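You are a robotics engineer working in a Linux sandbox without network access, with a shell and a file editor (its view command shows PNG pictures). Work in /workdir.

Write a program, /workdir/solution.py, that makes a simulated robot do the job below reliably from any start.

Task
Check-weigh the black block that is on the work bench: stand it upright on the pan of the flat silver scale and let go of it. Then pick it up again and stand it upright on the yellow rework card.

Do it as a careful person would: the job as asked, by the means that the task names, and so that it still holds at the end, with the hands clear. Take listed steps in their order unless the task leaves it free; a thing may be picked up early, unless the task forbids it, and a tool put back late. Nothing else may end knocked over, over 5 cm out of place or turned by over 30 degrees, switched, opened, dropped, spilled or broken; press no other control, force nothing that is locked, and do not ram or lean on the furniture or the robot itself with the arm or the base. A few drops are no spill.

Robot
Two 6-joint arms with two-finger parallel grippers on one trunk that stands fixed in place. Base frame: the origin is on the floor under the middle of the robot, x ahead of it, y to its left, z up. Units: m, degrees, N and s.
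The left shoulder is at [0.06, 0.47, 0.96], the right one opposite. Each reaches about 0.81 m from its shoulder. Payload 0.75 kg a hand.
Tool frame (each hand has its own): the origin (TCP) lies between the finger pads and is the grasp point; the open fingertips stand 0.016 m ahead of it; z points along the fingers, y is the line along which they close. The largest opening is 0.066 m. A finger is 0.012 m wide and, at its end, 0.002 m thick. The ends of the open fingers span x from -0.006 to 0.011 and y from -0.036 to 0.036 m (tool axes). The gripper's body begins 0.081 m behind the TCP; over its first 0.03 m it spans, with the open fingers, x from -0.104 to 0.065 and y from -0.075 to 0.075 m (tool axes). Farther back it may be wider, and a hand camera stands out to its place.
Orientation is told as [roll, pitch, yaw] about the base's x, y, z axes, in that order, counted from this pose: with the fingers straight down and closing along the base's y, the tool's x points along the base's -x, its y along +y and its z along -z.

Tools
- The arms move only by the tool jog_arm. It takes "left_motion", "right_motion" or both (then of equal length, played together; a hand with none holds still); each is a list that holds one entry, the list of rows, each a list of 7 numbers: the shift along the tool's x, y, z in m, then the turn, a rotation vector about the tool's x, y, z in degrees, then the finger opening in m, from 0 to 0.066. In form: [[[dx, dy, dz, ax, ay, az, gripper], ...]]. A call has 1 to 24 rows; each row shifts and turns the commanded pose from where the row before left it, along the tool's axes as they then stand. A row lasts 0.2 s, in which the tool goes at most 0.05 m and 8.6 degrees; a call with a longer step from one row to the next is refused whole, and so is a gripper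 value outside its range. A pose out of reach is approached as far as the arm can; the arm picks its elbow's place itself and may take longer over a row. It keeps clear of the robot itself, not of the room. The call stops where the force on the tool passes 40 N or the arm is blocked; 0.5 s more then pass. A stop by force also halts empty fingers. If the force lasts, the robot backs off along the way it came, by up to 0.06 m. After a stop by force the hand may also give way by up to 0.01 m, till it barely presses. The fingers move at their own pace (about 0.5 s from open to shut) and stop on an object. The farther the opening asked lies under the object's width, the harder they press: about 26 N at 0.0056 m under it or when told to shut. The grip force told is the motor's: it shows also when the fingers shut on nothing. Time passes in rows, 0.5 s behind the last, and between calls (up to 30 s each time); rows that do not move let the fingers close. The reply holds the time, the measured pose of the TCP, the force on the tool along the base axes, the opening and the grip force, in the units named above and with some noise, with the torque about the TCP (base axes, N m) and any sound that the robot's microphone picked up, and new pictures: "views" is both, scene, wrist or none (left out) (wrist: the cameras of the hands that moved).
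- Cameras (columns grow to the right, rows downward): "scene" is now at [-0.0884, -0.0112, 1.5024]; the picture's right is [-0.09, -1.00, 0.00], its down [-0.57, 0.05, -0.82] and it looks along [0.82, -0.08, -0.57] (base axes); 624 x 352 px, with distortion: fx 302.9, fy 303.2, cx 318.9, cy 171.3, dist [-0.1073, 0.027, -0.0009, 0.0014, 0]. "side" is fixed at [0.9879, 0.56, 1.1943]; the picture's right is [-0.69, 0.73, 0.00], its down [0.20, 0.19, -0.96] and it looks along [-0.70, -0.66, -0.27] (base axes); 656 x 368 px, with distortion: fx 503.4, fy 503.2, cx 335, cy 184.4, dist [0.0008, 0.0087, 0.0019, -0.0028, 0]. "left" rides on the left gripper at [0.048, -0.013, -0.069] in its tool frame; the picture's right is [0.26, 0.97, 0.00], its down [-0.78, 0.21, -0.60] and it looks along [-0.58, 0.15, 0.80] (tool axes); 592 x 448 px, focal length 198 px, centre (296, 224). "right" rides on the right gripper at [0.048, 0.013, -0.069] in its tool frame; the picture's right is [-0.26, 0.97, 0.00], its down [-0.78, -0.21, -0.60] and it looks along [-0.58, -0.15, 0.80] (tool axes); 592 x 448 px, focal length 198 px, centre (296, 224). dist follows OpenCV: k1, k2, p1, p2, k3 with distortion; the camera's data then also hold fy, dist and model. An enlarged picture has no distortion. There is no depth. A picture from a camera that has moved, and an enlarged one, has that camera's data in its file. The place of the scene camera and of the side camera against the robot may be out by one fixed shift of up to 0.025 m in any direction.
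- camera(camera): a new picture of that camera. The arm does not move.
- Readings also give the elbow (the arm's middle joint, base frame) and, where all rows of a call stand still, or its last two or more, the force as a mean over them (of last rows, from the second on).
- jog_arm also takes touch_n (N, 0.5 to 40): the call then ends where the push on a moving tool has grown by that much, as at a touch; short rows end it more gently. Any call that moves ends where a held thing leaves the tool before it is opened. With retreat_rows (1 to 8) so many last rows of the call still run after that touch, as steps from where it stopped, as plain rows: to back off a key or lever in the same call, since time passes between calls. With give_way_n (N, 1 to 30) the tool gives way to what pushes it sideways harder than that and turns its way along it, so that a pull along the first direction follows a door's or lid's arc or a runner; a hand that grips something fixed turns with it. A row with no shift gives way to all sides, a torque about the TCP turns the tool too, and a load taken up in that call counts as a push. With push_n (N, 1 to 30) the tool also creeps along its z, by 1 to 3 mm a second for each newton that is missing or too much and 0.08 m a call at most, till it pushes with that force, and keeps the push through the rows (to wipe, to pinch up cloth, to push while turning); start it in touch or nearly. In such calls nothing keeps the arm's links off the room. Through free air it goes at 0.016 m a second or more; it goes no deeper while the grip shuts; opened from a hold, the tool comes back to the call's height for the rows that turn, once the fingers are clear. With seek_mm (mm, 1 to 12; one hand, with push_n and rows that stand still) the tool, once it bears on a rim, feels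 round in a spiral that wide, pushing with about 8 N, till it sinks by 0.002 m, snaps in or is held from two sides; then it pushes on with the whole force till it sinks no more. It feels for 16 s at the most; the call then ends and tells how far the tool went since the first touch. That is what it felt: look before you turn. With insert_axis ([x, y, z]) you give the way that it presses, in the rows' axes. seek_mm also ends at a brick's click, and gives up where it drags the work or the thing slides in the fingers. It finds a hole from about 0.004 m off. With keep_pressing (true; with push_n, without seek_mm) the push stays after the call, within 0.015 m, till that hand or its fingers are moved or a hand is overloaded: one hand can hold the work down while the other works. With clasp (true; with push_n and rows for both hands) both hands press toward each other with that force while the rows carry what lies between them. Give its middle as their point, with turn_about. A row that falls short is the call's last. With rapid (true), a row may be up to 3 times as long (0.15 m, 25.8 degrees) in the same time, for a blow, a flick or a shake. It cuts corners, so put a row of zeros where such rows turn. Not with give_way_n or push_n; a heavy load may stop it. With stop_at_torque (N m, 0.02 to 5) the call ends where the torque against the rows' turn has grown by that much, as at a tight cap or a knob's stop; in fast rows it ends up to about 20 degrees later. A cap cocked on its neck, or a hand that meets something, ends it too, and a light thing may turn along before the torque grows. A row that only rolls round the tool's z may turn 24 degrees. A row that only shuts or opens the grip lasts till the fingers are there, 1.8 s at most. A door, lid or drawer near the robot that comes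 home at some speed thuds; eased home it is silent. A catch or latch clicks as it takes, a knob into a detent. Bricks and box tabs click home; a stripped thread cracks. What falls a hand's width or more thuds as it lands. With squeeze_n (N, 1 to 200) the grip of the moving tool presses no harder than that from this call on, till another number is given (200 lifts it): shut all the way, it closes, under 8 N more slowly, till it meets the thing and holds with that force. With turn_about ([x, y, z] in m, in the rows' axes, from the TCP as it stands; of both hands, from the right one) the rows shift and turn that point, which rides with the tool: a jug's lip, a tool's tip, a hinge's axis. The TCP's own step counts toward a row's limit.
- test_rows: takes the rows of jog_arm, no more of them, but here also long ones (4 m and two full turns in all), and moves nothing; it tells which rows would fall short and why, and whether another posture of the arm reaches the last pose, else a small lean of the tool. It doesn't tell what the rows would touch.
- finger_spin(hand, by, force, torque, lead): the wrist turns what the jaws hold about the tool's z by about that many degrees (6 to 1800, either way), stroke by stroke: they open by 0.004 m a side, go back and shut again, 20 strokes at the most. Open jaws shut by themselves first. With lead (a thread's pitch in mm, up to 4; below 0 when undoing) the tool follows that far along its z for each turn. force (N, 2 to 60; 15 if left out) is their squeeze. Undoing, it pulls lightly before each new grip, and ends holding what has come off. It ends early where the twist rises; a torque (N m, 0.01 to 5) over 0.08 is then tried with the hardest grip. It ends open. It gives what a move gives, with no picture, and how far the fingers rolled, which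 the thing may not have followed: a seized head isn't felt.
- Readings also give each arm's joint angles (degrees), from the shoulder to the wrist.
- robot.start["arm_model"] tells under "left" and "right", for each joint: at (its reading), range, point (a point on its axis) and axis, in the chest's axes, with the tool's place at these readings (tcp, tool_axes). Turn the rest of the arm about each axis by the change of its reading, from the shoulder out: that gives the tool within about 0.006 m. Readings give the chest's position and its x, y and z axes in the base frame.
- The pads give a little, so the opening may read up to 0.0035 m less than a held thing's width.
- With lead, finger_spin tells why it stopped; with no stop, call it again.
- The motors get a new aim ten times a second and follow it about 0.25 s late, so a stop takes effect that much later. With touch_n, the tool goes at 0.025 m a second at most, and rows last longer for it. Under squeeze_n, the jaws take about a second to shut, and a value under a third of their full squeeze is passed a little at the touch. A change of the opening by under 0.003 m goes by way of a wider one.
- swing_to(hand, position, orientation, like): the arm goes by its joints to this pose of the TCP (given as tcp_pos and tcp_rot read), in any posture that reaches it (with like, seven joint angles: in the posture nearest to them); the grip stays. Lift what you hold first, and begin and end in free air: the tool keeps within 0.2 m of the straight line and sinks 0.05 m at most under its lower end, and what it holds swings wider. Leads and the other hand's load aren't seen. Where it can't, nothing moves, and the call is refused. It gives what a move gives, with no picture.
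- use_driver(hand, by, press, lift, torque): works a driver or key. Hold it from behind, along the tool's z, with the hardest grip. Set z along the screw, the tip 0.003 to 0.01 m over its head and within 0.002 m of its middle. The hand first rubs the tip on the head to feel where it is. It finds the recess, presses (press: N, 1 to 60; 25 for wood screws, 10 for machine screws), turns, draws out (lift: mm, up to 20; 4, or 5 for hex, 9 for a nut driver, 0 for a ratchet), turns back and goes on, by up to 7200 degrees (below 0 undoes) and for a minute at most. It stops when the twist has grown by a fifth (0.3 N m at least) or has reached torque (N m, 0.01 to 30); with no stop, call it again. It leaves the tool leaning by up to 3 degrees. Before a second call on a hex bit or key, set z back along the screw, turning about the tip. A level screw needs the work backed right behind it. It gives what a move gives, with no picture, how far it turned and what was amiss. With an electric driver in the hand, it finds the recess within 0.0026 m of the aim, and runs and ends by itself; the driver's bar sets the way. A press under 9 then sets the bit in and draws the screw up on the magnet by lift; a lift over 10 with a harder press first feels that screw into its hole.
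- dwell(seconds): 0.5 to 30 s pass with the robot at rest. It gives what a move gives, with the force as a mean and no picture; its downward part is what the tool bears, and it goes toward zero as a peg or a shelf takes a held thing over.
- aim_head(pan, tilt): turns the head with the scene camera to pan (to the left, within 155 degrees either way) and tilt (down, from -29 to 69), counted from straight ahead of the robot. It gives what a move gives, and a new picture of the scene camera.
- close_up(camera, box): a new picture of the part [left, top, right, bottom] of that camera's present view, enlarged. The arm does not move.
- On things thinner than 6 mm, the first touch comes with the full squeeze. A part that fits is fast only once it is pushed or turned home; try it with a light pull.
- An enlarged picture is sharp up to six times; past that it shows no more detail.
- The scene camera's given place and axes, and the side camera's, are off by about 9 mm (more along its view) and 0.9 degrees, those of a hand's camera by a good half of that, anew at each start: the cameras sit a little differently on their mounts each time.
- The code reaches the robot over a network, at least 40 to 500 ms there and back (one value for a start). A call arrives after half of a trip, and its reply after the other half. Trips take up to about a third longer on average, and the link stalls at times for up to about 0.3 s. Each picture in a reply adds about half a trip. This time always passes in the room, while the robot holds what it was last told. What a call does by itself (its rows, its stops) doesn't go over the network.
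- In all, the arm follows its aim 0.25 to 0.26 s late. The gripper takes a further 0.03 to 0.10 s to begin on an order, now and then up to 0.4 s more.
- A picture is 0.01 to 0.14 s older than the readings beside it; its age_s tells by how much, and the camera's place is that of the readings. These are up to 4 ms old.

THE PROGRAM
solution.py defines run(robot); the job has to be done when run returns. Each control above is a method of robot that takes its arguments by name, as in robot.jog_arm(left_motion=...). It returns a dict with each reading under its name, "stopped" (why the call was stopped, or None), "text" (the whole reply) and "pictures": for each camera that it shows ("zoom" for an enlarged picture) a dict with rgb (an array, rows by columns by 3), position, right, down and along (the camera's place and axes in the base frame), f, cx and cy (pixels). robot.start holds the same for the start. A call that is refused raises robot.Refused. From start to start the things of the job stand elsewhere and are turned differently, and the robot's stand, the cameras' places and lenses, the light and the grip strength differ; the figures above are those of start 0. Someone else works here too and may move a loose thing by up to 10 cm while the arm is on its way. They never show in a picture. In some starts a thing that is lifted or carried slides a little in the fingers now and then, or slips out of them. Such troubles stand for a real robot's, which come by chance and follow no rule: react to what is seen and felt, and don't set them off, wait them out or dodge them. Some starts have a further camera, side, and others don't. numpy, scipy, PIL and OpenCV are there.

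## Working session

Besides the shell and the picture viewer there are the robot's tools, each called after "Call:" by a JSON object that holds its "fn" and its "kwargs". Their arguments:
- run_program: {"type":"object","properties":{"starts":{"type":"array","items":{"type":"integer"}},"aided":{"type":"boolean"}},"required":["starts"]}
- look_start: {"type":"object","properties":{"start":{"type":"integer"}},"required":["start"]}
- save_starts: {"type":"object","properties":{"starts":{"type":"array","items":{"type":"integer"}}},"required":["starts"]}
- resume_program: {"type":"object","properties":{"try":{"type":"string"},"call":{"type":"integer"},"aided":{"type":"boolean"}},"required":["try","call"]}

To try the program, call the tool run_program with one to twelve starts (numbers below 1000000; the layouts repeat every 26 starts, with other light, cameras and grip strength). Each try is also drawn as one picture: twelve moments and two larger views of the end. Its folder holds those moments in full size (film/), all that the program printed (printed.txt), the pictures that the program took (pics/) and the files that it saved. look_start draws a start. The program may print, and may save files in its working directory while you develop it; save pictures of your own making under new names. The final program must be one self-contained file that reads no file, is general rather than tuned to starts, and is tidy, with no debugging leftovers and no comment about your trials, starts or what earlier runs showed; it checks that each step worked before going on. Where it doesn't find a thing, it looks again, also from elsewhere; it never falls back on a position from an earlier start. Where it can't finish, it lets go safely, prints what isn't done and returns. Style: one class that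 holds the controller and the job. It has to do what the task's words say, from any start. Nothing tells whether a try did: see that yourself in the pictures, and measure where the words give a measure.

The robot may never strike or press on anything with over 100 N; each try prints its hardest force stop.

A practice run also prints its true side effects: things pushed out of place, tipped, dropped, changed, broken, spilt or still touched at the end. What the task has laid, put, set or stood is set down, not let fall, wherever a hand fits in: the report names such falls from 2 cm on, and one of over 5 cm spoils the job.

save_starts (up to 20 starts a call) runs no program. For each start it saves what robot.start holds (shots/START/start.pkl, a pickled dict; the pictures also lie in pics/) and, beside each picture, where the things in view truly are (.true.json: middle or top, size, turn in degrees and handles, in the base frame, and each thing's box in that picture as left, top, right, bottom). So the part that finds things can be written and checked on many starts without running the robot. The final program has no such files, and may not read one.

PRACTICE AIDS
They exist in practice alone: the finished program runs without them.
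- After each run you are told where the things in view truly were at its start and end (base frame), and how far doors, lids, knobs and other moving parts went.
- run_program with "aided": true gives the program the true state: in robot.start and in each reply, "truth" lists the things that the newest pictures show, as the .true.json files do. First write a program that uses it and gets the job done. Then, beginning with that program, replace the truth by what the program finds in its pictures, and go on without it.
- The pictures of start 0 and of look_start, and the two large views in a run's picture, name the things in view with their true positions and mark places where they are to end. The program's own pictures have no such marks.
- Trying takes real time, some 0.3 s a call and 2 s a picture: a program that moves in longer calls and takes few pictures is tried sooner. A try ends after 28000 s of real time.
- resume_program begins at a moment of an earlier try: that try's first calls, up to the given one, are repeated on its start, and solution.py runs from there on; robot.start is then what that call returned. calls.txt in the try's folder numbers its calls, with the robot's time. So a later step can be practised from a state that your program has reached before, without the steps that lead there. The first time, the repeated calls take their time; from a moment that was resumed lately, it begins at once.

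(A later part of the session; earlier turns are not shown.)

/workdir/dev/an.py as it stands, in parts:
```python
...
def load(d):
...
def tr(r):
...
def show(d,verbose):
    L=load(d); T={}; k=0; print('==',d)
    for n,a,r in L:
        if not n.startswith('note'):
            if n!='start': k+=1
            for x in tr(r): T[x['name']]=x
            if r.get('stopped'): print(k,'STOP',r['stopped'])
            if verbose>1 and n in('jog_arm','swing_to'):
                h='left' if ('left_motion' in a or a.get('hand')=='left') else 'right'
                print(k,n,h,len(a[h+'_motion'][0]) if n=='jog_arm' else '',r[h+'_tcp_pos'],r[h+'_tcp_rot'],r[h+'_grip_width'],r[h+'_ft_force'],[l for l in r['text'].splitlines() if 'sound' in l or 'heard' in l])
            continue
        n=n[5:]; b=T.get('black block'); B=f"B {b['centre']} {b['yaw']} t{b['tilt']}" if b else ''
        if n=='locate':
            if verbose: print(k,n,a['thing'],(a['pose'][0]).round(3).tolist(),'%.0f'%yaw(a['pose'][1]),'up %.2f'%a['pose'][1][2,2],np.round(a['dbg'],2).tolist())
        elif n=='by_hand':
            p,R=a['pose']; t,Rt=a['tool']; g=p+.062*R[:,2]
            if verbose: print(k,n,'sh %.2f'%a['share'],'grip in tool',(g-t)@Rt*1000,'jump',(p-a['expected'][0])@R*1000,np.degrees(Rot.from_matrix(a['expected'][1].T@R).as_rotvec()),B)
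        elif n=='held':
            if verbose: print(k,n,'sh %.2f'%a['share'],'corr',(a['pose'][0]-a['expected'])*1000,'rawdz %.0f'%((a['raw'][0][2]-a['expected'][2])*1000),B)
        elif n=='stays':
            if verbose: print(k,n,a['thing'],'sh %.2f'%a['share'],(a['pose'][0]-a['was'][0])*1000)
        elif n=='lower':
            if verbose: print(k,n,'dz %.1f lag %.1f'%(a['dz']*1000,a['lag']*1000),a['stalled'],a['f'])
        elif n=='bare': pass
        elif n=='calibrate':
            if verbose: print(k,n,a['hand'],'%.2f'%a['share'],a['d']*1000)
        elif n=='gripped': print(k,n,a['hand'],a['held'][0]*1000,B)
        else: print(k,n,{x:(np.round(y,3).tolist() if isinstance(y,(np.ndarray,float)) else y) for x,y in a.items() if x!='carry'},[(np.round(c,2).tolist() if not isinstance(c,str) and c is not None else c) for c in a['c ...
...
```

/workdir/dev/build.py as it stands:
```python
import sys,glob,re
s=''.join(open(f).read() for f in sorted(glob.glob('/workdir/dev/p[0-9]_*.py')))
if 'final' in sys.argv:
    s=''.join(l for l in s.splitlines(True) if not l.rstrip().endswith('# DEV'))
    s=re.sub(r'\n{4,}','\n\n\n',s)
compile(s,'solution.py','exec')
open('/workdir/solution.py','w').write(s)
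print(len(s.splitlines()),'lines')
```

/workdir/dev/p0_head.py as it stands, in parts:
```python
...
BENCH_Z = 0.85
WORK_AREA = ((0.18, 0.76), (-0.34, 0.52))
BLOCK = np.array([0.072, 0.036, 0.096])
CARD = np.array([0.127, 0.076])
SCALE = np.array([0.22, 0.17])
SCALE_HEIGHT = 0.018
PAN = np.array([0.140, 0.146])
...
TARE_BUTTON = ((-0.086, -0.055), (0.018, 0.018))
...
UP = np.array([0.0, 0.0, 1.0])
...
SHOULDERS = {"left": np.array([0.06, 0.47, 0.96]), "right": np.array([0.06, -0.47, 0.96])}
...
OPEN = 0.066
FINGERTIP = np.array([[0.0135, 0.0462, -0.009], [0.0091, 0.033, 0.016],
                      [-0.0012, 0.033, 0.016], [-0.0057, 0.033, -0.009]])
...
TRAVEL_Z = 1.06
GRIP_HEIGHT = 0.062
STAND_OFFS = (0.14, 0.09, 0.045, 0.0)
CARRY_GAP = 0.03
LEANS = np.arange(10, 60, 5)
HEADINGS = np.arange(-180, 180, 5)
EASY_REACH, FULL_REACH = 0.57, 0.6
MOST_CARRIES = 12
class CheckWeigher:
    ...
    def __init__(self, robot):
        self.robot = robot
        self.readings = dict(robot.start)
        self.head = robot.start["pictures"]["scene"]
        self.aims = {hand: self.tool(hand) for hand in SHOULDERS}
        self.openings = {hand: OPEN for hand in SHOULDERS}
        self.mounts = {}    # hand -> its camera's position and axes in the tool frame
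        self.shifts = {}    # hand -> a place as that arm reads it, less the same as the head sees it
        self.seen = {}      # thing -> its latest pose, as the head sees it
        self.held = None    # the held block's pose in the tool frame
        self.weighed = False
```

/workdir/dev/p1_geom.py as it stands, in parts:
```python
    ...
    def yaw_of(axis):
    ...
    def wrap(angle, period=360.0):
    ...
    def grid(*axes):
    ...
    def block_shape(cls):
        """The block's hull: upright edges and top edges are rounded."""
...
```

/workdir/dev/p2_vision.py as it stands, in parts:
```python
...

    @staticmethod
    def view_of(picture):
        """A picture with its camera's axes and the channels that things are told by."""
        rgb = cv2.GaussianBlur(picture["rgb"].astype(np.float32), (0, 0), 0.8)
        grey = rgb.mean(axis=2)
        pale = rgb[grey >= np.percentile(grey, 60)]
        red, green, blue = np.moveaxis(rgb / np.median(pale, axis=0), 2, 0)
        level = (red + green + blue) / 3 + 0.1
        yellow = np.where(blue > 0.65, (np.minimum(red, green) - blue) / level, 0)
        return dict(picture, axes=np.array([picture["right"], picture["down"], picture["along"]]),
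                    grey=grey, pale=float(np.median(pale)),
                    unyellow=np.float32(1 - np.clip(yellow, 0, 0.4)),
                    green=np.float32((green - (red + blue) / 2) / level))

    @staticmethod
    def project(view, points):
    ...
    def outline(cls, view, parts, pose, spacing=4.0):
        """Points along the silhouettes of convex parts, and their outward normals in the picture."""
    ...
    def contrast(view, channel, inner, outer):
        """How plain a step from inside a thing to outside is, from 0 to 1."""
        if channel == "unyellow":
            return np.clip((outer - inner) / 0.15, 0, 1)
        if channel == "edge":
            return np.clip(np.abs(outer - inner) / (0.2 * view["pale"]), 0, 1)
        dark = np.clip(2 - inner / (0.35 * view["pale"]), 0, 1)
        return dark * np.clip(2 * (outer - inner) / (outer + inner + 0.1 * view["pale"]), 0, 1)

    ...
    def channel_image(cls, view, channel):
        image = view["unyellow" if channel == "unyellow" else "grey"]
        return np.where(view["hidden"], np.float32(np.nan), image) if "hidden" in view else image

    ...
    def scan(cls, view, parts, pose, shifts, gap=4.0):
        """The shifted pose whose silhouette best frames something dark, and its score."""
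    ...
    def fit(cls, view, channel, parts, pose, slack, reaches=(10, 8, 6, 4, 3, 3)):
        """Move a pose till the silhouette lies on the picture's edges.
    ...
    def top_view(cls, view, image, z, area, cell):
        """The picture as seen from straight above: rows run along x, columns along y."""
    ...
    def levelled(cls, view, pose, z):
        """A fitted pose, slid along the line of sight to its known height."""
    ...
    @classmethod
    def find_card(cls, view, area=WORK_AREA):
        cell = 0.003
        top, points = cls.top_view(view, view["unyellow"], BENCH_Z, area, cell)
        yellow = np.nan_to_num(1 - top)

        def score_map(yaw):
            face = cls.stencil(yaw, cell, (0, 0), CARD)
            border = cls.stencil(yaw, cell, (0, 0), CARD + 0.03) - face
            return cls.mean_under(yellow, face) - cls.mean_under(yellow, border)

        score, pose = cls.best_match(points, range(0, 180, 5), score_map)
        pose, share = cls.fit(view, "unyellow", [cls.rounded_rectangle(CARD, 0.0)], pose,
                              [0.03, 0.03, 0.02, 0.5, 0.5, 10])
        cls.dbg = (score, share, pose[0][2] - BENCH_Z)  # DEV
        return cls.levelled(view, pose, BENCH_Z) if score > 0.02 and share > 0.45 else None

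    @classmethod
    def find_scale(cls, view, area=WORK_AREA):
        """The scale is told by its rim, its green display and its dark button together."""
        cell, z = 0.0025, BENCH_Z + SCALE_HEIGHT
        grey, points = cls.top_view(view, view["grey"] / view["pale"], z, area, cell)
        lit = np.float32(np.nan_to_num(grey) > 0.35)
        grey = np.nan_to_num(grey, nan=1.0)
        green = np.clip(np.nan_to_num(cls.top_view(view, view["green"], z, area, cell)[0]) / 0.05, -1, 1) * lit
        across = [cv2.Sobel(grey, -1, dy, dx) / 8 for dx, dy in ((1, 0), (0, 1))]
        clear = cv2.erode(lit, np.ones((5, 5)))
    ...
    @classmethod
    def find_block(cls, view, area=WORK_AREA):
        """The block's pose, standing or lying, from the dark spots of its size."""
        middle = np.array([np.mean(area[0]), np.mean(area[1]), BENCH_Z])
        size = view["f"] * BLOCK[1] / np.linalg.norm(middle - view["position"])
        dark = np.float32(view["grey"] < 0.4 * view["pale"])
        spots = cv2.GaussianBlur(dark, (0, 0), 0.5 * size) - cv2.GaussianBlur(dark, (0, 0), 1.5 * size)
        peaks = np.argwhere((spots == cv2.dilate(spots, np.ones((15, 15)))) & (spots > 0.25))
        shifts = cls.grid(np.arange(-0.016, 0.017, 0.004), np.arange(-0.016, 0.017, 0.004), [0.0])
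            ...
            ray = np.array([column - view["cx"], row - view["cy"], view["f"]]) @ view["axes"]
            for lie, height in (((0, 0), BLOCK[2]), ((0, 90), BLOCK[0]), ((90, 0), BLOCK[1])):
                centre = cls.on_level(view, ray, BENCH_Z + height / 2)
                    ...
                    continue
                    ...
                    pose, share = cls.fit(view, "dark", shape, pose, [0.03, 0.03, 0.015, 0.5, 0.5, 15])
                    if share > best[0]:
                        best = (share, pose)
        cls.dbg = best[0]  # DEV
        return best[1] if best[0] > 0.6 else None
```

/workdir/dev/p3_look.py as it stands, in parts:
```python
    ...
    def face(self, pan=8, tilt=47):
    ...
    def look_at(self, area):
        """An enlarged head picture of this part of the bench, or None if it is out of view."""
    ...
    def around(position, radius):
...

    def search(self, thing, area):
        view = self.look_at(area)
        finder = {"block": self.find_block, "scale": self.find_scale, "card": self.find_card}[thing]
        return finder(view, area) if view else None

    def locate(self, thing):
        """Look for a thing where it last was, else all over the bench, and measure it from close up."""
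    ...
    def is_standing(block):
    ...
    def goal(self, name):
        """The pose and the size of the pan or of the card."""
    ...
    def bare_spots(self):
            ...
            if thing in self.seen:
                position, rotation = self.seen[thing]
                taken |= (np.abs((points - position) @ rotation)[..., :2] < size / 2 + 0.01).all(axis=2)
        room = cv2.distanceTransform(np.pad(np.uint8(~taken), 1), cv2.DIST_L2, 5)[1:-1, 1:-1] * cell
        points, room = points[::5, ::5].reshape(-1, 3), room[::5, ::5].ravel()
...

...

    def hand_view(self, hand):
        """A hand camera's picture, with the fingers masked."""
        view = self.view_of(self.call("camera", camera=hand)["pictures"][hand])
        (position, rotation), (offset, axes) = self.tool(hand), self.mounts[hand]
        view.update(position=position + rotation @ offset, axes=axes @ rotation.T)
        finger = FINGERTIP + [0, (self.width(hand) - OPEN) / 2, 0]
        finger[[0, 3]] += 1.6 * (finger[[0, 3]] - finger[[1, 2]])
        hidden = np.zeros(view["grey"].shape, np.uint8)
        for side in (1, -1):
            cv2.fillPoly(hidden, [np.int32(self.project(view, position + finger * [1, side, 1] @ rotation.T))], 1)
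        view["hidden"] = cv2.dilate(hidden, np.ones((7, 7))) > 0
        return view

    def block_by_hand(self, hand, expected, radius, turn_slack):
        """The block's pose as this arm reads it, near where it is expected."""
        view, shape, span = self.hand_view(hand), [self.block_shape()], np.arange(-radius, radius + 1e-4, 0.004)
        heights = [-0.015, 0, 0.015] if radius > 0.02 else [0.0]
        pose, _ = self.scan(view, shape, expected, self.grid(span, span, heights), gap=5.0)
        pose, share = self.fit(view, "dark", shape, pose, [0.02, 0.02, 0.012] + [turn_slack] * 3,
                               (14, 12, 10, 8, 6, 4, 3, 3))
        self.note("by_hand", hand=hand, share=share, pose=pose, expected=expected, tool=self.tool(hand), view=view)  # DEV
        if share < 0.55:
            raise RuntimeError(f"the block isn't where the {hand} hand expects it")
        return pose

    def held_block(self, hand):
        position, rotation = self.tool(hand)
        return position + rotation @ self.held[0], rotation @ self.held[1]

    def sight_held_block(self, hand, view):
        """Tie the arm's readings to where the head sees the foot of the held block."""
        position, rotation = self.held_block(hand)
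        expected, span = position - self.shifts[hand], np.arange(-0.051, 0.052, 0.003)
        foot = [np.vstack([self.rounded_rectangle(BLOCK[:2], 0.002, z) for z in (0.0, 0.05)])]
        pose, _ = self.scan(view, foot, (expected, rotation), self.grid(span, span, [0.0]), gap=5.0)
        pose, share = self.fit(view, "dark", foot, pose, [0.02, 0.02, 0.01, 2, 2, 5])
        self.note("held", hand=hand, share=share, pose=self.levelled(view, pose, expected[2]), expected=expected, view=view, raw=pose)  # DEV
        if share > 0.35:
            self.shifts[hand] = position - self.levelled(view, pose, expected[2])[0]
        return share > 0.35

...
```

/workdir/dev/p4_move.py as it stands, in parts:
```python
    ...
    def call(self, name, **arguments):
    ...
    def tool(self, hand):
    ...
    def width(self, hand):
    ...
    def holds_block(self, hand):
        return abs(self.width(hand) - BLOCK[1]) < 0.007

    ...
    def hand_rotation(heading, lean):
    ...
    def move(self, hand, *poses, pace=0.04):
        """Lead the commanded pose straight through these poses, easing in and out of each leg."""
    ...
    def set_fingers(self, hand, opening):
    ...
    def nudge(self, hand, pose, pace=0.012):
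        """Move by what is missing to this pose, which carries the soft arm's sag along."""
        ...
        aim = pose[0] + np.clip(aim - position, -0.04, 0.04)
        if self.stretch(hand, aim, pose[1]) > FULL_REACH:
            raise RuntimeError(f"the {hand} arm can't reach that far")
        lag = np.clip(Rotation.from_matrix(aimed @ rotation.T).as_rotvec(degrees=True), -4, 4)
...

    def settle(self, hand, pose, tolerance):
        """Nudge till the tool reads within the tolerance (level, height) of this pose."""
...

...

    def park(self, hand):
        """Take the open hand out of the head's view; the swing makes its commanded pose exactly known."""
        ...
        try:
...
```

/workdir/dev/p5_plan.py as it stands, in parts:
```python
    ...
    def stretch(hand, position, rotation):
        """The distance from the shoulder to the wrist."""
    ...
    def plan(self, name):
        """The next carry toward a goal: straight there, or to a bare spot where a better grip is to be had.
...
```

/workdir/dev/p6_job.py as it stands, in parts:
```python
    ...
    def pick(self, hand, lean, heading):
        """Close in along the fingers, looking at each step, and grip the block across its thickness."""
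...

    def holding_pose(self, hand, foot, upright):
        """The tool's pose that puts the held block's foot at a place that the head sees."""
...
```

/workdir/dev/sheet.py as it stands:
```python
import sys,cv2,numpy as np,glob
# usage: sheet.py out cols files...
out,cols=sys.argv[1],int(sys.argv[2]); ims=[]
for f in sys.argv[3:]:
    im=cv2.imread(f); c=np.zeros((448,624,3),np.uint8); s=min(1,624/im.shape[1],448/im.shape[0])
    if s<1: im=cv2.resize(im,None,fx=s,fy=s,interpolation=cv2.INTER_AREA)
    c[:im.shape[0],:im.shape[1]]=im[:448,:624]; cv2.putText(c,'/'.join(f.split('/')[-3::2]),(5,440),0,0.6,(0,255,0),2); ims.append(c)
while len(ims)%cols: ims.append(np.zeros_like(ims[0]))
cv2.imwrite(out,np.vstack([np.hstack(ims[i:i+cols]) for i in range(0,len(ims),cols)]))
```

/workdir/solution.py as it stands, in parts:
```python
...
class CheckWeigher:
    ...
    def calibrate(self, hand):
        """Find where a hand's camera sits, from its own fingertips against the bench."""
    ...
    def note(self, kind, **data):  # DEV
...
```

```bash
cd /workdir && python3 - <<'E'
import re
def sub(f,a,b):
    s=open(f).read(); assert s.count(a)==1,(f,a,s.count(a)); open(f,'w').write(s.replace(a,b))
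H='dev/p0_head.py'
sub(H,'GRIP_HEIGHT = 0.062','GRIP_HEIGHT = 0.045')
sub(H,'CARRY_GAP = 0.03\n','CARRY_GAP = 0.02\nLEG, LEG_TURN = 0.04, 18\nBUTTON_BERTH = 0.07\n')
sub(H,'LEANS = np.arange(10, 60, 5)','LEANS = np.arange(10, 55, 5)')
sub(H,'''        self.weighed = False
''','''        self.trail = []     # the poses that the held block has been carried through
        self.weighed = False
''')
V='dev/p2_vision.py'
sub(V,'''        level = (red + green + blue) / 3 + 0.1
        yellow = np.where(blue > 0.65, (np.minimum(red, green) - blue) / level, 0)
        return dict(picture, axes=np.array([picture["right"], picture["down"], picture["along"]]),
                    grey=grey, pale=float(np.median(pale)),
                    unyellow=np.float32(1 - np.clip(yellow, 0, 0.4)),
                    green=np.float32((green - (red + blue) / 2) / level))
''','''        level = (red + green + blue) / 3 + 0.1
        yellow = np.clip((np.minimum(red, green) - blue) / level, 0, 0.3)
        glare = np.clip(level - 0.95, 0, 0.5) * np.clip((rgb[..., 1] - 215) / 40, 0, 1)
        return dict(picture, axes=np.array([picture["right"], picture["down"], picture["along"]]),
                    grey=grey, pale=float(np.median(pale)),
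                    yellow=np.float32(np.where(blue > 0.65, yellow + 0.5 * glare, 0)),
                    green=np.float32((green - (red + blue) / 2) / level))
''')
sub(V,'''        if channel == "unyellow":
            return np.clip((outer - inner) / 0.15, 0, 1)''','''        if channel == "yellow":
            return np.clip((outer - inner) / 0.12, 0, 1)''')
sub(V,'''image = view["unyellow" if channel == "unyellow" else "grey"]''','''image = -view["yellow"] if channel == "yellow" else view["grey"]''')
sub(V,'''    def find_card(cls, view, area=WORK_AREA):
        cell = 0.003
        top, points = cls.top_view(view, view["unyellow"], BENCH_Z, area, cell)
        yellow = np.nan_to_num(1 - top)
''','''    def find_card(cls, view, area, scale):
        """The card is told by its yellow or, where glare bleaches that, by its brightness."""
        cell = 0.003
        top, points = cls.top_view(view, view["yellow"], BENCH_Z, area, cell)
        yellow = np.nan_to_num(top) * ~cls.lies_within(points, cls.levelled(view, scale, BENCH_Z), SCALE + 0.01)
''')
sub(V,'cls.fit(view, "unyellow", [cls','cls.fit(view, "yellow", [cls')
sub(V,'def find_scale(cls, view, area=WORK_AREA)','def find_scale(cls, view, area)')
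sub(V,'def find_block(cls, view, area=WORK_AREA)','def find_block(cls, view, area)')
sub(V,'''            for lie, height in (((0, 0), BLOCK[2]), ((0, 90), BLOCK[0]), ((90, 0), BLOCK[1])):''',
'''            for lie, height, odds in (((0, 0), BLOCK[2], 1.0), ((0, 90), BLOCK[0], 0.7), ((90, 0), BLOCK[1], 0.85)):''')
sub(V,'''                    if share > best[0]:
                        best = (share, pose)
        cls.dbg = best[0]  # DEV
        return best[1] if best[0] > 0.6 else None''','''                    if share > 0.6 and share * odds > best[0]:
                        best = (share * odds, pose)
        cls.dbg = best[0]  # DEV
        return best[1]''')
G='dev/p1_geom.py'
sub(G,'''    @staticmethod
    def rounded_rectangle(''','''    @staticmethod
    def lies_within(position, pose, size):
        return (np.abs((position - pose[0]) @ pose[1])[..., :2] <= np.asarray(size) / 2).all(axis=-1)

    @staticmethod
    def rounded_rectangle(''')
L='dev/p3_look.py'
sub(L,'''    @staticmethod
    def lies_within(position, pose, size):
        return bool((np.abs((position - pose[0]) @ pose[1])[..., :2] <= np.asarray(size) / 2).all())

''','')
sub(L,'''    def search(self, thing, area):
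        view = self.look_at(area)
        finder = {"block": self.find_block, "scale": self.find_scale, "card": self.find_card}[thing]
        return finder(view, area) if view else None
''','''    def find(self, thing, view, area):
        if thing == "card":
            return self.find_card(view, area, self.seen["scale"])
        return self.find_scale(view, area) if thing == "scale" else self.find_block(view, area)

    def search(self, thing, area):
        view = self.look_at(area)
        return view and self.find(thing, view, area)
''')
sub(L,'''                position, rotation = self.seen[thing]
                taken |= (np.abs((points - position) @ rotation)[..., :2] < size / 2 + 0.01).all(axis=2)
''','''                taken |= self.lies_within(points, self.seen[thing], size + 0.02)
''')
s=open(L).read()
s=s[:s.index('    def hand_view(')]+'''    def hand_view(self, hand):
        """A hand camera's picture in the tool frame, with the fingers masked."""
        view = self.view_of(self.call("camera", camera=hand)["pictures"][hand])
        view["position"], view["axes"] = self.mounts[hand]
        finger = FINGERTIP + [0, (self.width(hand) - OPEN) / 2, 0]
        finger[[0, 3]] += 1.6 * (finger[[0, 3]] - finger[[1, 2]])
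        hidden = np.zeros(view["grey"].shape, np.uint8)
        for side in (1, -1):
            cv2.fillPoly(hidden, [np.int32(self.project(view, finger * [1, side, 1]))], 1)
        view["hidden"] = cv2.dilate(hidden, np.ones((7, 7))) > 0
        return view

    def block_by_hand(self, hand, expected, radius, turn_slack):
        """The block's pose as this arm reads it, near where it is expected."""
        view, shape, span = self.hand_view(hand), [self.block_shape()], np.arange(-radius, radius + 1e-4, 0.004)
        position, rotation = self.tool(hand)
        view.update(position=position + rotation @ view["position"], axes=view["axes"] @ rotation.T)
        heights = [-0.015, 0, 0.015] if radius > 0.02 else [0.0]
        pose, _ = self.scan(view, shape, expected, self.grid(span, span, heights), gap=5.0)
        pose, share = self.fit(view, "dark", shape, pose, [0.02, 0.02, 0.012] + [turn_slack] * 3,
                               (14, 12, 10, 8, 6, 4, 3, 3))
        self.note("by_hand", hand=hand, share=share, pose=pose, expected=expected, tool=self.tool(hand), view=view)  # DEV
        if share < 0.5:
            raise RuntimeError(f"the block isn't where the {hand} hand expects it")
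        return pose

    @classmethod
    def block_in_fingers(cls, view, before):
        """The held block's pose in the tool frame; it can only slide and turn in the plane of the pads."""
        shape, slack, reaches = [cls.block_shape()], [0.006, 0.002, 0.006, 1, 3, 1], (14, 12, 10, 8, 6, 4, 3, 3)
        shifts = cls.grid(np.arange(-0.016, 0.017, 0.004), [0.0], np.arange(-0.048, 0.013, 0.004))
        turns = Rotation.from_euler("y", np.arange(-18, 19, 6)[:, None], degrees=True).as_matrix()
        trials = [cls.scan(view, shape, (turn @ before[0], turn @ before[1]), shifts @ before[1].T, gap=6.0) for turn in turns]
        starts = [before] + [pose for pose, _ in sorted(trials, key=lambda trial: -trial[1])[:3]]
        fits = [cls.fit(view, "dark", shape, pose, slack, reaches) for pose in starts]
        pose, share = max(fits, key=lambda fit: fit[1])
        cls.dbg = [f[1] for f in fits]  # DEV
        return pose if share > fits[0][1] + 0.1 else fits[0][0]

    def check_grip(self, hand):
        """Look how the block sits in the fingers now."""
        if not self.holds_block(hand):
            raise RuntimeError(f"the block has slipped out of the {hand} hand")
        view = self.hand_view(hand)
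        before = self.held  # DEV
        position, rotation = self.block_in_fingers(view, self.held)
        lean = np.arctan2(rotation[0, 2], -rotation[2, 2])
        pose = (position * [1, 0, 1], self.hand_rotation(0, -np.degrees(lean)).T)
        if np.linalg.norm(pose[0] - self.held[0]) > 0.005 or np.linalg.norm(pose[1] - self.held[1]) > 0.09:
            self.held = pose
        self.note("in_hand", hand=hand, pose=(position, rotation), before=before, changed=self.held is pose, dbg=self.dbg, view=view, tool=self.tool(hand))  # DEV

    def held_block(self, hand):
        """The held block's pose, as the head would see it."""
        position, rotation = self.tool(hand)
        return position + rotation @ self.held[0] - self.shifts[hand], rotation @ self.held[1]

    def sight_held_block(self, hand, view):
        """Tie the arm's readings to where the head sees the foot of the held block."""
        expected, span = self.held_block(hand), np.arange(-0.03, 0.031, 0.003)
        foot = [np.vstack([self.rounded_rectangle(BLOCK[:2], 0.002, z) for z in (0.0, 0.035)])]
        pose, _ = self.scan(view, foot, expected, self.grid(span, span, [0.0]), gap=5.0)
        pose, share = self.fit(view, "dark", foot, pose, [0.02, 0.02, 0.01, 2, 2, 5])
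        self.note("held", hand=hand, share=share, pose=self.levelled(view, pose, expected[0][2]), expected=expected[0], view=view, raw=pose)  # DEV
        if share > 0.35:
            self.shifts[hand] = self.shifts[hand] + expected[0] - self.levelled(view, pose, expected[0][2])[0]

    def check_in_place(self, thing):
        """Make sure that the scale or the card, as far as the arm leaves it in view, is where it was."""
        channel, shape = (("yellow", self.rounded_rectangle(CARD, 0.0)) if thing == "card"
                          else ("edge", self.rounded_rectangle(SCALE, 0.018)))
        before, area = self.seen[thing], self.around(self.seen[thing][0], 0.16)
        view = self.look_at(area)
        masked = dict(view, hidden=cv2.dilate(np.uint8(view["grey"] < 0.45 * view["pale"]), np.ones((5, 5))) > 0)
        slack, reaches = [0.005, 0.005, 0.01, 0.5, 0.5, 2], (6, 4, 3, 3)
        share = self.fit(masked, channel, [shape], before, slack, reaches)[1]
        found = self.find(thing, view, area) if share < 0.6 else None
        self.note("stays", thing=thing, share=share, pose=found or before, was=before, found=found is not None, dbg=self.dbg)  # DEV
        if found and np.linalg.norm(found[0] - before[0]) > 0.015:
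            if self.fit(masked, channel, [shape], found, slack, reaches)[1] > share + 0.15:
                self.seen[thing] = found
                raise RuntimeError(f"the {thing} has been moved")
        return view
'''
open(L,'w').write(s)
M='dev/p4_move.py'
sub(M,'return abs(self.width(hand) - BLOCK[1]) < 0.007','return self.openings[hand] == 0 and self.width(hand) > BLOCK[1] - 0.008')
s=open(M).read()
a=s.index('    def settle('); b=s.index('    def park(')
s=s[:a]+'''    def heading_of(self, rotation):
        return self.yaw_of(rotation[:, 1]) - 90

    def turn_between(self, hand, position, first, second):
        """The turn from one heading to another, going round by the side that faces away from the shoulder."""
        outward = self.yaw_of(position - SHOULDERS[hand])
        return self.wrap(second - outward) - self.wrap(first - outward)

    def travel(self, hand, pose):
        """Take the empty hand to a pose, above everything that stands on the bench."""
        (start, turned), (end, rotation) = self.aims[hand], pose
        high_start, high_end = (np.array([*p[:2], max(p[2], TRAVEL_Z)]) for p in (start, end))
        middle = (high_start + high_end) / 2
        half = self.turn(self.turn_between(hand, middle, self.heading_of(turned), self.heading_of(rotation)) / 2)
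        halfway = Rotation.from_matrix([half @ turned, half.T @ rotation]).mean().as_matrix()
        self.move(hand, (high_start, turned), (middle, halfway), (high_end, rotation), pose)

    def withdraw(self, hand):
        """Draw the fingers up and back off the block, keeping it midway between them."""
        position, rotation = self.tool(hand)
        away = (UP - rotation[:, 2]) / np.linalg.norm(UP - rotation[:, 2])
        for distance in (0.02, 0.045, 0.075, 0.11):
            self.nudge(hand, (position + distance * away, rotation))

'''+s[b:]
s=s.replace('''        if self.stretch(hand, aim, pose[1]) > FULL_REACH:
''','''        if self.stretch(hand, aim, pose[1]) > max(FULL_REACH, self.stretch(hand, *self.aims[hand])):
''')
open(M,'w').write(s)
P='dev/p5_plan.py'
s=open(P).read()
s=s.rstrip('\n')+'''

    def route(self, hand, goal, heading):
        """Poses for the held block, a short leg apart, just clear of what is under it and round the tare button."""
        (start, rotation), scale = self.held_block(hand), self.seen["scale"]
        turn = self.turn_between(hand, (start + goal) / 2, self.heading_of(self.tool(hand)[1]), heading)
        corners = np.array([start, goal]) * [1, 1, 0]
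        button = (scale[0] + scale[1][:, :2] @ TARE_BUTTON[0]) * [1, 1, 0]
        length = np.linalg.norm(corners[1] - corners[0]) + 1e-9
        ahead = (corners[1] - corners[0]) / length
        aside = np.cross(UP, ahead)
        if 0 < (button - corners[0]) @ ahead < length and abs((button - corners[0]) @ aside) < BUTTON_BERTH:
            def cost(corner):
                pose = self.holding_pose(corner + goal * UP, self.turn(turn / 2) @ rotation, hand)
                return np.linalg.norm(corners - corner, axis=1).sum() + 10 * max(self.stretch(hand, *pose) - 0.55, 0)

            corners = np.insert(corners, 1, min((button + side * BUTTON_BERTH * aside for side in (1, -1)), key=cost), axis=0)
        marks = np.cumsum([0, *np.linalg.norm(np.diff(corners, axis=0), axis=1)])
        shares = np.linspace(0, 1, 2 + int(max(marks[-1] / LEG, abs(turn) / LEG_TURN)))
        feet = np.column_stack([np.interp(shares * marks[-1], marks, values) for values in corners.T])
        near_scale = self.lies_within(feet, scale, SCALE + 2 * (LEG + 0.05))
        feet[:, 2] = BENCH_Z + SCALE_HEIGHT * near_scale + CARRY_GAP
        return [(foot, self.turn(share * turn) @ rotation) for foot, share in zip(feet, shares)]

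    def footing(self, foot):
        """The height at which the block could stand safely at this place, or None."""
        if self.lies_within(foot, self.goal("pan")[0], PAN - 0.08):
            return BENCH_Z + SCALE_HEIGHT
        too_early = not self.weighed and self.lies_within(foot, self.seen["card"], CARD + 0.08)
        return None if too_early or self.lies_within(foot, self.seen["scale"], SCALE + 0.11) else BENCH_Z

'''
open(P,'w').write(s)
J='dev/p6_job.py'
s=open(J).read()
s=s[:s.index('    def holding_pose(')]+'''    def holding_pose(self, foot, rotation, hand):
        """The tool's pose that puts the held block's foot at a place that the head sees."""
        rotation = rotation @ self.held[1].T
        return foot + self.shifts[hand] - rotation @ self.held[0], rotation

    def bring(self, hand, pose, tolerance=0.02):
        """Move the held block to a pose, looking after each try whether it has slid."""
        for _ in range(5):
            self.nudge(hand, self.holding_pose(*pose, hand))
            self.check_grip(hand)
            miss = self.held_block(hand)[0] - pose[0]
            if np.hypot(*miss[:2]) < tolerance and -0.007 < miss[2] < 0.012:
                break

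    def grip_is_shallow(self):
        """Whether the block has slid so far that it should be set down and gripped anew."""
        along, _, height = -self.held[0] @ self.held[1]
        return height > BLOCK[2] - 0.025 or abs(along) > 0.02

    def carry(self, hand, name, heading, spot):
        """Take the gripped block to its goal or to a bare spot and stand it there; returns whether that was its goal."""
        foot = self.goal(name)[0][0] if spot is None else spot
        self.trail = [self.held_block(hand)]
        self.check_in_place("scale")
        for pose in self.route(hand, foot, heading):
            self.bring(hand, pose)
            self.trail.append(pose)
            if self.grip_is_shallow() and self.footing(pose[0]) and np.linalg.norm(pose[0] - foot) > 2 * LEG:
                raise RuntimeError(f"the block has slid in the {hand} hand")
        hover = (foot + 0.015 * UP, self.trail[-1][1])
        for _ in range(3):
            self.bring(hand, hover, 0.005)
            if spot is None:
                self.sight_held_block(hand, self.check_in_place("card" if name == "card" else "scale"))
            if np.hypot(*(self.held_block(hand)[0] - foot)[:2]) < 0.007:
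                break
        self.set_down(hand, (foot, hover[1]))
        self.note("released", goal=name if spot is None else "spot")  # DEV

    def set_down(self, hand, block):
        """Go down in short steps till the arm no longer follows, because the block stands, and let go."""
        position = self.holding_pose(*block, hand)[0]
        aim, aimed = self.aims[hand]
        stalled, least = 0, np.inf
        for _ in range(24):
            before = self.tool(hand)[0]
            aim = aim + np.clip(position - before, -0.004, 0.004) * [0.6, 0.6, 0] * (before[2] > position[2] + 0.004) - 0.005 * UP
            self.move(hand, (aim, aimed), pace=0.005)
            height, push = self.tool(hand)[0][2], self.readings[f"{hand}_ft_force"][2]
            stalled = stalled + 1 if before[2] - height < 0.0015 and height > aim[2] + 0.004 else 0
            least = min(least, max(push, 4.0))
            self.note("lower", dz=height - position[2], lag=height - aim[2], stalled=stalled, f=self.readings[f"{hand}_ft_force"])  # DEV
            if stalled >= (2 if height < position[2] + 0.008 else 4) or push > min(least + 12, 26):
                self.move(hand, (aim + 0.006 * UP, aimed), pace=0.005)
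                self.set_fingers(hand, OPEN)
                self.seen["block"] = block
                return
        raise RuntimeError("the block meets nothing to stand on")

    def put_by(self, hand):
        """Go back along the trail till the held block can stand safely, and stand it there."""
        while len(self.trail) > 1 and not self.footing(self.trail[-1][0]):
            self.trail.pop()
            self.bring(hand, (self.trail[-1][0] + CARRY_GAP * UP * (len(self.trail) == 1), self.trail[-1][1]))
        foot, rotation = self.trail[-1]
        foot = np.array([*foot[:2], self.footing(foot) or foot[2]])
        self.bring(hand, (foot + 0.015 * UP, rotation), 0.01)
        self.set_down(hand, (foot, rotation))

    def clear(self, hand):
        """Whatever has happened: leave the block standing if it is still held, and take the hand away."""
        for step in (self.put_by, self.put_by, self.withdraw, self.park):
            try:
                if step != self.put_by or self.holds_block(hand):
                    step(hand)
            except RuntimeError as trouble:
                print(trouble)
                self.note("trouble", text=str(trouble))  # DEV
        self.held = None

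    def stands_on(self, name):
        pose, size = self.goal(name)
        block = self.seen["block"]
        return self.is_standing(block) and self.lies_within(block[0], pose, size - BLOCK[1:2] * (2 if name == "pan" else 1.2))

    def work(self):
        for hand in SHOULDERS:
            self.park(hand)
        self.face()
        set_on = None
        for _ in range(MOST_CARRIES):
            for thing in ("scale", "block", "card"):
                self.locate(thing)
            if set_on and self.stands_on(set_on):
                if self.weighed:
                    return
                self.weighed = True
            name, set_on = "card" if self.weighed else "pan", None
            if not self.is_standing(self.seen["block"]):
                raise LookupError("the block lies")
            hand, lean, grip_heading, heading, spot = self.plan(name)
            try:
                self.pick(hand, lean, grip_heading)
                self.carry(hand, name, heading, spot)
                set_on = name if spot is None else None
            except RuntimeError as trouble:
                print(trouble)
                self.note("trouble", text=str(trouble))  # DEV
            self.clear(hand)
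        raise RuntimeError("too many tries have failed")

    def run(self):
        try:
            self.work()
        except (RuntimeError, LookupError) as trouble:
            print("Not done:", trouble)

'''
open(J,'w').write(s)
A='dev/an.py'
sub(A,"g=p+.062*R[:,2]","g=p+.045*R[:,2]")
sub(A,"""        elif n=='stays':
            if verbose: print(k,n,a['thing'],'sh %.2f'%a['share'],(a['pose'][0]-a['was'][0])*1000)""","""        elif n=='in_hand':
            p,R=a['pose']; g=-p@R*1000; rot=np.degrees(Rot.from_matrix(a['before'][1].T@R).as_rotvec())
            if verbose or a['changed']: print(k,n,'CHG' if a['changed'] else '',np.round(a['dbg'],2).tolist(),'tcp in block',g,'rot',rot,'tool',a['tool'][0].round(3).tolist(),B,'foot %.0f'%(b['foot_top_z'][0]*1000-850) if b else '')
        elif n=='stays':
            if verbose: print(k,n,a['thing'],'sh %.2f'%a['share'],(a['pose'][0]-a['was'][0])*1000,a.get('found'))""")
E
python3 dev/build.py
cat > dev/tc.py <<'E'
# card finder on all wide pictures + zooms
import sys,glob,json,pickle,numpy as np,cv2
sys.path.insert(0,'/workdir'); sys.path.insert(0,'/workdir/dev')
from an import *
from solution import *
C=CheckWeigher
for d in sys.argv[1:]:
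    L=load(d); T={}; out=[]
    for n,a,r in L:
        if n.startswith('note'): continue
        for x in tr(r): T[x['name']]=x
    sc=None;card=None
    for n,a,r in L:
        if n=='note:locate' and a['thing']=='scale' and sc is None: sc=a['pose']
    if sc is None: sc=(np.array([*T['parts scale']['centre'][:2],0.868]),np.eye(3))
    c=np.array(T['rework card']['centre'])
    for n,a,r in L[:26]:
        if n=='close_up':
            v=C.view_of(r['pictures']['zoom']); px=C.project(v,c)
            if not(40<px[0]<580 and 30<px[1]<320): continue
            p=C.find_card(v,WORK_AREA,sc)
            out.append(f"{np.round(C.dbg[:2],2).tolist()} "+('NONE' if p is None else f"{((p[0]-c)[:2]*1000).round()} {C.wrap(C.yaw_of(p[1][:,0])-T['rework card']['yaw'],180):.0f}"))
    print(d[5:],' | '.join(out[:5]))
E
python3 dev/tc.py runs/007_start? runs/004_start{9,10,11,12}
```

```text
887 lines
007_start1 [0.04, 0.02] NONE | [0.04, 0.02] NONE | [0.04, 0.02] NONE | [0.07, 0.97] [  8. -22.] -1 | [0.05, 0.86] [  7. -22.] -2
007_start2 [0.33, 1.0] [-2.  6.] 1 | [0.33, 1.0] [-2.  6.] 1 | [0.33, 1.0] [-2.  5.] 1 | [0.33, 1.0] [-2.  6.] 1 | [0.33, 1.0] [-2.  5.] 0
007_start3 [0.28, 1.0] [-0. -5.] 0 | [0.28, 1.0] [-0. -6.] 0 | [0.32, 1.0] [-1. -6.] 0 | [0.28, 1.0] [-0. -6.] 0 | [0.35, 1.0] [-1. -6.] 0
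007_start4 [0.22, 1.0] [29. -9.] 0 | [0.22, 1.0] [29. -9.] 0 | [0.22, 0.98] [29. -9.] 0 | [0.25, 0.99] [28. -9.] 0
007_start5 [0.34, 1.0] [-4.  5.] -0 | [0.34, 1.0] [-4.  5.] -0 | [0.34, 1.0] [-5.  5.] -0 | [0.34, 1.0] [-4.  5.] -0 | [0.35, 1.0] [-4.  4.] -0
007_start6 [0.28, 1.0] [-1. 22.] 1 | [0.28, 1.0] [-1. 22.] 1 | [0.28, 1.0] [-1. 22.] 1 | [0.28, 1.0] [-1. 22.] 1
007_start7 [0.25, 0.98] [-1. 15.] 0 | [0.25, 0.98] [-1. 15.] 1 | [0.25, 1.0] [-1. 15.] 1 | [0.25, 1.0] [-3. 15.] 1
007_start8 [0.23, 1.0] [34. -7.] -1 | [0.19, 0.71] [39.  3.] -0 | [0.23, 1.0] [34. -7.] -0 | [0.23, 1.0] [34. -7.] -1 | [0.11, 1.0] [33. -8.] -0
004_start9 [0.17, 0.81] [ 8. 17.] -1
004_start10 [0.3, 1.0] [-7. 12.] 0
004_start11 [0.24, 0.86] [-26.   4.] 2
004_start12 [0.28, 1.0] [12.  8.] 0
```

```bash
cd /workdir && cat > dev/ti.py <<'E'
import sys,time,numpy as np,cv2
sys.path.insert(0,'/workdir'); sys.path.insert(0,'/workdir/dev')
from an import *
from solution import *
C=CheckWeigher
class Fake:
    def __init__(s,start): s.start=start
    def camera(s,camera): return s.reply
for d in sys.argv[1:]:
    L=load(d); f=Fake(L[0][2]); c=C(f); held=None; last=None; T={}
    for i,(n,a,r) in enumerate(L):
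        if not n.startswith('note'):
            c.readings.update(r)
            for x in tr(r): T[x['name']]=x
        if n=='camera': f.reply=r; cam=a['camera']
        if n=='note:calibrate': c.calibrate(cam)
        if n=='note:gripped': held=a['held']; z0=c.tool(a['hand'])[0][2]-T['black block']['centre'][2]
        if n in('note:released','note:trouble'): held=None
        if n=='camera' and held is not None:
            c.held=held; c.openings[cam]=0; t=time.time(); c.check_grip(cam); t=time.time()-t
            e=C.log[-1][1]; p,R=e['pose']
            print(d[5:],i,e['changed'],np.round(e['dbg'],2).tolist(),'was',-held[0]@held[1]*1000,'now',-p@R*1000,np.degrees(Rot.from_matrix(held[1].T@R).as_rotvec()),'true slide~%.0f'%((c.tool(cam)[0][2]-T['black block']['centre'][2]-z0)*1000),'%.2fs'%t)
E
python3 dev/ti.py runs/006_start0 runs/007_start{3,4,5,6,7,8}
```

```text
006_start0 36 False [0.81, 0.8, 0.81, 0.8] was [ 1.6  0.  57.1] now [ 0.2 -0.6 60.3] [-0.8 -2.2  0.3] true slide~1 0.22s
006_start0 90 False [0.79, 0.79, 0.82, 0.78] was [ 1.4  0.  60.2] now [ 2.3 -0.5 60.3] [0.2 0.5 0.1] true slide~-6 0.26s
006_start0 97 False [0.8, 0.8, 0.83, 0.78] was [ 1.4  0.  60.2] now [ 2.3 -0.4 60.3] [0.1 0.5 0. ] true slide~-7 0.26s
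007_start3 36 False [0.81, 0.78, 0.81, 0.41] was [-1.1  0.  60. ] now [-1.5 -0.7 57.3] [-0.5 -1.5 -0.2] true slide~1 0.30s
007_start3 41 False [0.81, 0.81, 0.37, 0.81] was [-1.1  0.  60. ] now [-1.4 -0.7 57.3] [-0.5 -1.6 -0.2] true slide~-0 0.29s
007_start4 39 False [0.76, 0.76, 0.81, 0.74] was [ 0.3  0.  61.4] now [-1.7 -1.  61.5] [-0.1  1.  -0.3] true slide~-2 0.20s
007_start4 47 False [0.78, 0.78, 0.81, 0.73] was [ 0.3  0.  61.4] now [-1.3 -1.  60.3] [-0.2 -1.6 -0.2] true slide~-3 0.20s
007_start4 118 False [0.76, 0.76, 0.82, 0.51] was [-1.4  0.  59. ] now [-0.3 -0.5 59.5] [0.4 1.8 0. ] true slide~2 0.11s
007_start4 173 False [0.81, 0.79, 0.81, 0.81] was [-2.3  0.  56.3] now [-0.9  0.6 57.3] [-0.5  0.1  0.3] true slide~2 0.13s
007_start5 38 True [0.7, 0.81, 0.83, 0.71] was [ 4.3  0.  60. ] now [ 2.9  0.8 64.6] [-0.5 -2.1  0.3] true slide~-3 0.32s
007_start5 120 True [0.58, 0.71, 0.72, 0.31] was [ 2.1  0.  58.8] now [ 3.9 -0.1 81.9] [-0.3 -3.3 -0.2] true slide~26 0.29s
007_start5 127 True [0.57, 0.28, 0.44, 0.46] was [ 2.1  0.  58.8] now [ 5.9 -0.4 64.2] [ 0.2 -4.   0.1] true slide~15 0.25s
007_start6 47 False [0.67, 0.71, 0.73, 0.41] was [-2.3  0.  59.2] now [-2.6 -0.4 59. ] [ 0.2 -2.2 -0. ] true slide~10 0.29s
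007_start6 53 False [0.69, 0.73, 0.73, 0.42] was [-2.3  0.  59.2] now [-2.6 -0.4 62.5] [ 0.1 -2.2 -0.1] true slide~9 0.28s
007_start6 110 False [0.84, 0.84, 0.79, 0.84] was [ 2.9  0.  60.4] now [ 3.1  0.2 59.9] [-0.4  0.  -0.1] true slide~-2 0.21s
007_start6 116 False [0.82, 0.82, 0.8, 0.72] was [ 2.9  0.  60.4] now [ 2.9  0.  60.1] [-0.5  0.2 -0.1] true slide~-3 0.21s
007_start6 183 True [0.91, 0.91, 0.91, 0.92] was [ 3.4  0.  59.7] now [ 4.   0.1 59.7] [ 0.  -3.8  0.1] true slide~1 0.28s
007_start7 36 True [0.66, 0.75, 0.74, 0.36] was [ 3.3  0.  59.3] now [ 2.9 -0.9 63.5] [-0.8 -2.2  0.1] true slide~1 0.29s
007_start8 38 False [0.75, 0.75, 0.75, 0.43] was [ 0.9  0.  58.2] now [ 0.6  0.8 58.5] [ 0.4 -1.4  0.2] true slide~-4 0.19s
```

```bash
cd /workdir && python3 - <<'E'
def sub(f,a,b):
    s=open(f).read(); assert s.count(a)==1,(f,a,s.count(a)); open(f,'w').write(s.replace(a,b))
L='dev/p3_look.py'
s=open(L).read()
a=s.index('        shifts = cls.grid(np.arange(-0.016, 0.017, 0.004), [0.0], np.arange(-0.048'); b=s.index('        fits = [cls.fit(view, "dark", shape, pose, slack')
s=s[:a]+'''        shifts = cls.grid(np.arange(-0.016, 0.017, 0.004), [0.0], [0.0])
        turns = Rotation.from_euler("y", np.arange(-18, 19, 6)[:, None], degrees=True).as_matrix()
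        starts = [before]
        for slide in np.arange(-0.008, 0.05, 0.008):
            position = before[0] - slide * before[1][:, 2]
            starts.append(max((cls.scan(view, shape, (turn @ position, turn @ before[1]), shifts @ before[1].T, gap=6.0)
                               for turn in turns), key=lambda trial: trial[1])[0])
'''+s[b:]
open(L,'w').write(s)
s=open('dev/ti.py').read()
s+='''            v=e['view']; im=f.reply['pictures'][cam]['rgb'][...,::-1].copy(); im=np.uint8(255*(im/255.)**0.6)
            for q in C.project(v,C.outline(v,[C.block_shape()],e['pose'],8)[0]): cv2.circle(im,tuple(int(x) for x in q),1,(0,255,0),-1)
            cv2.imwrite(f'dev/o_{d[5:]}_{i}.png',im)
'''
open('dev/ti.py','w').write(s)
E
python3 dev/build.py; rm -f dev/o_*; python3 dev/ti.py runs/007_start{5,6,7} | cut -c1-200; python3 dev/sheet.py dev/s.png 3 dev/o_007_start5_* dev/o_007_start6_{47,183}.png dev/o_007_start7*
```

```text
890 lines
007_start5 38 True [0.7, 0.81, 0.81, 0.83, 0.72, 0.71, 0.7, 0.7, 0.56] was [ 4.3  0.  60. ] now [ 2.9  0.8 64.5] [-0.4 -2.   0.3] true slide~-3 0.50s
007_start5 120 True [0.58, 0.6, 0.58, 0.32, 0.71, 0.72, 0.26, 0.34, 0.18] was [ 2.1  0.  58.8] now [ 3.9 -0.1 81.9] [-0.3 -3.3 -0.2] true slide~26 0.47s
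007_start5 127 True [0.57, 0.61, 0.58, 0.35, 0.27, 0.36, 0.27, 0.2, 0.23] was [ 2.1  0.  58.8] now [ 5.9 -0.4 64.2] [ 0.2 -4.   0.1] true slide~15 0.54s
007_start6 47 False [0.67, 0.7, 0.67, 0.73, 0.76, 0.7, 0.7, 0.4, 0.42] was [-2.3  0.  59.2] now [-2.6 -0.4 59. ] [ 0.2 -2.2 -0. ] true slide~10 0.41s
007_start6 53 False [0.69, 0.7, 0.69, 0.73, 0.78, 0.69, 0.66, 0.41, 0.42] was [-2.3  0.  59.2] now [-2.6 -0.4 62.5] [ 0.1 -2.2 -0.1] true slide~9 0.40s
007_start6 110 False [0.84, 0.84, 0.84, 0.62, 0.79, 0.48, 0.42, 0.37, 0.37] was [ 2.9  0.  60.4] now [ 3.1  0.2 59.9] [-0.4  0.  -0.1] true slide~-2 0.22s
007_start6 116 False [0.82, 0.82, 0.82, 0.63, 0.81, 0.46, 0.39, 0.4, 0.38] was [ 2.9  0.  60.4] now [ 2.9  0.  60.1] [-0.5  0.2 -0.1] true slide~-3 0.40s
007_start6 183 True [0.91, 0.57, 0.91, 0.78, 0.75, 0.73, 0.72, 0.66, 0.6] was [ 3.4  0.  59.7] now [ 4.   0.1 59.7] [ 0.  -3.8  0.1] true slide~1 0.45s
007_start7 36 True [0.66, 0.58, 0.66, 0.73, 0.74, 0.7, 0.56, 0.45, 0.36] was [ 3.3  0.  59.3] now [ 2.9 -0.9 63.5] [-0.8 -2.2  0.1] true slide~1 0.47s
```

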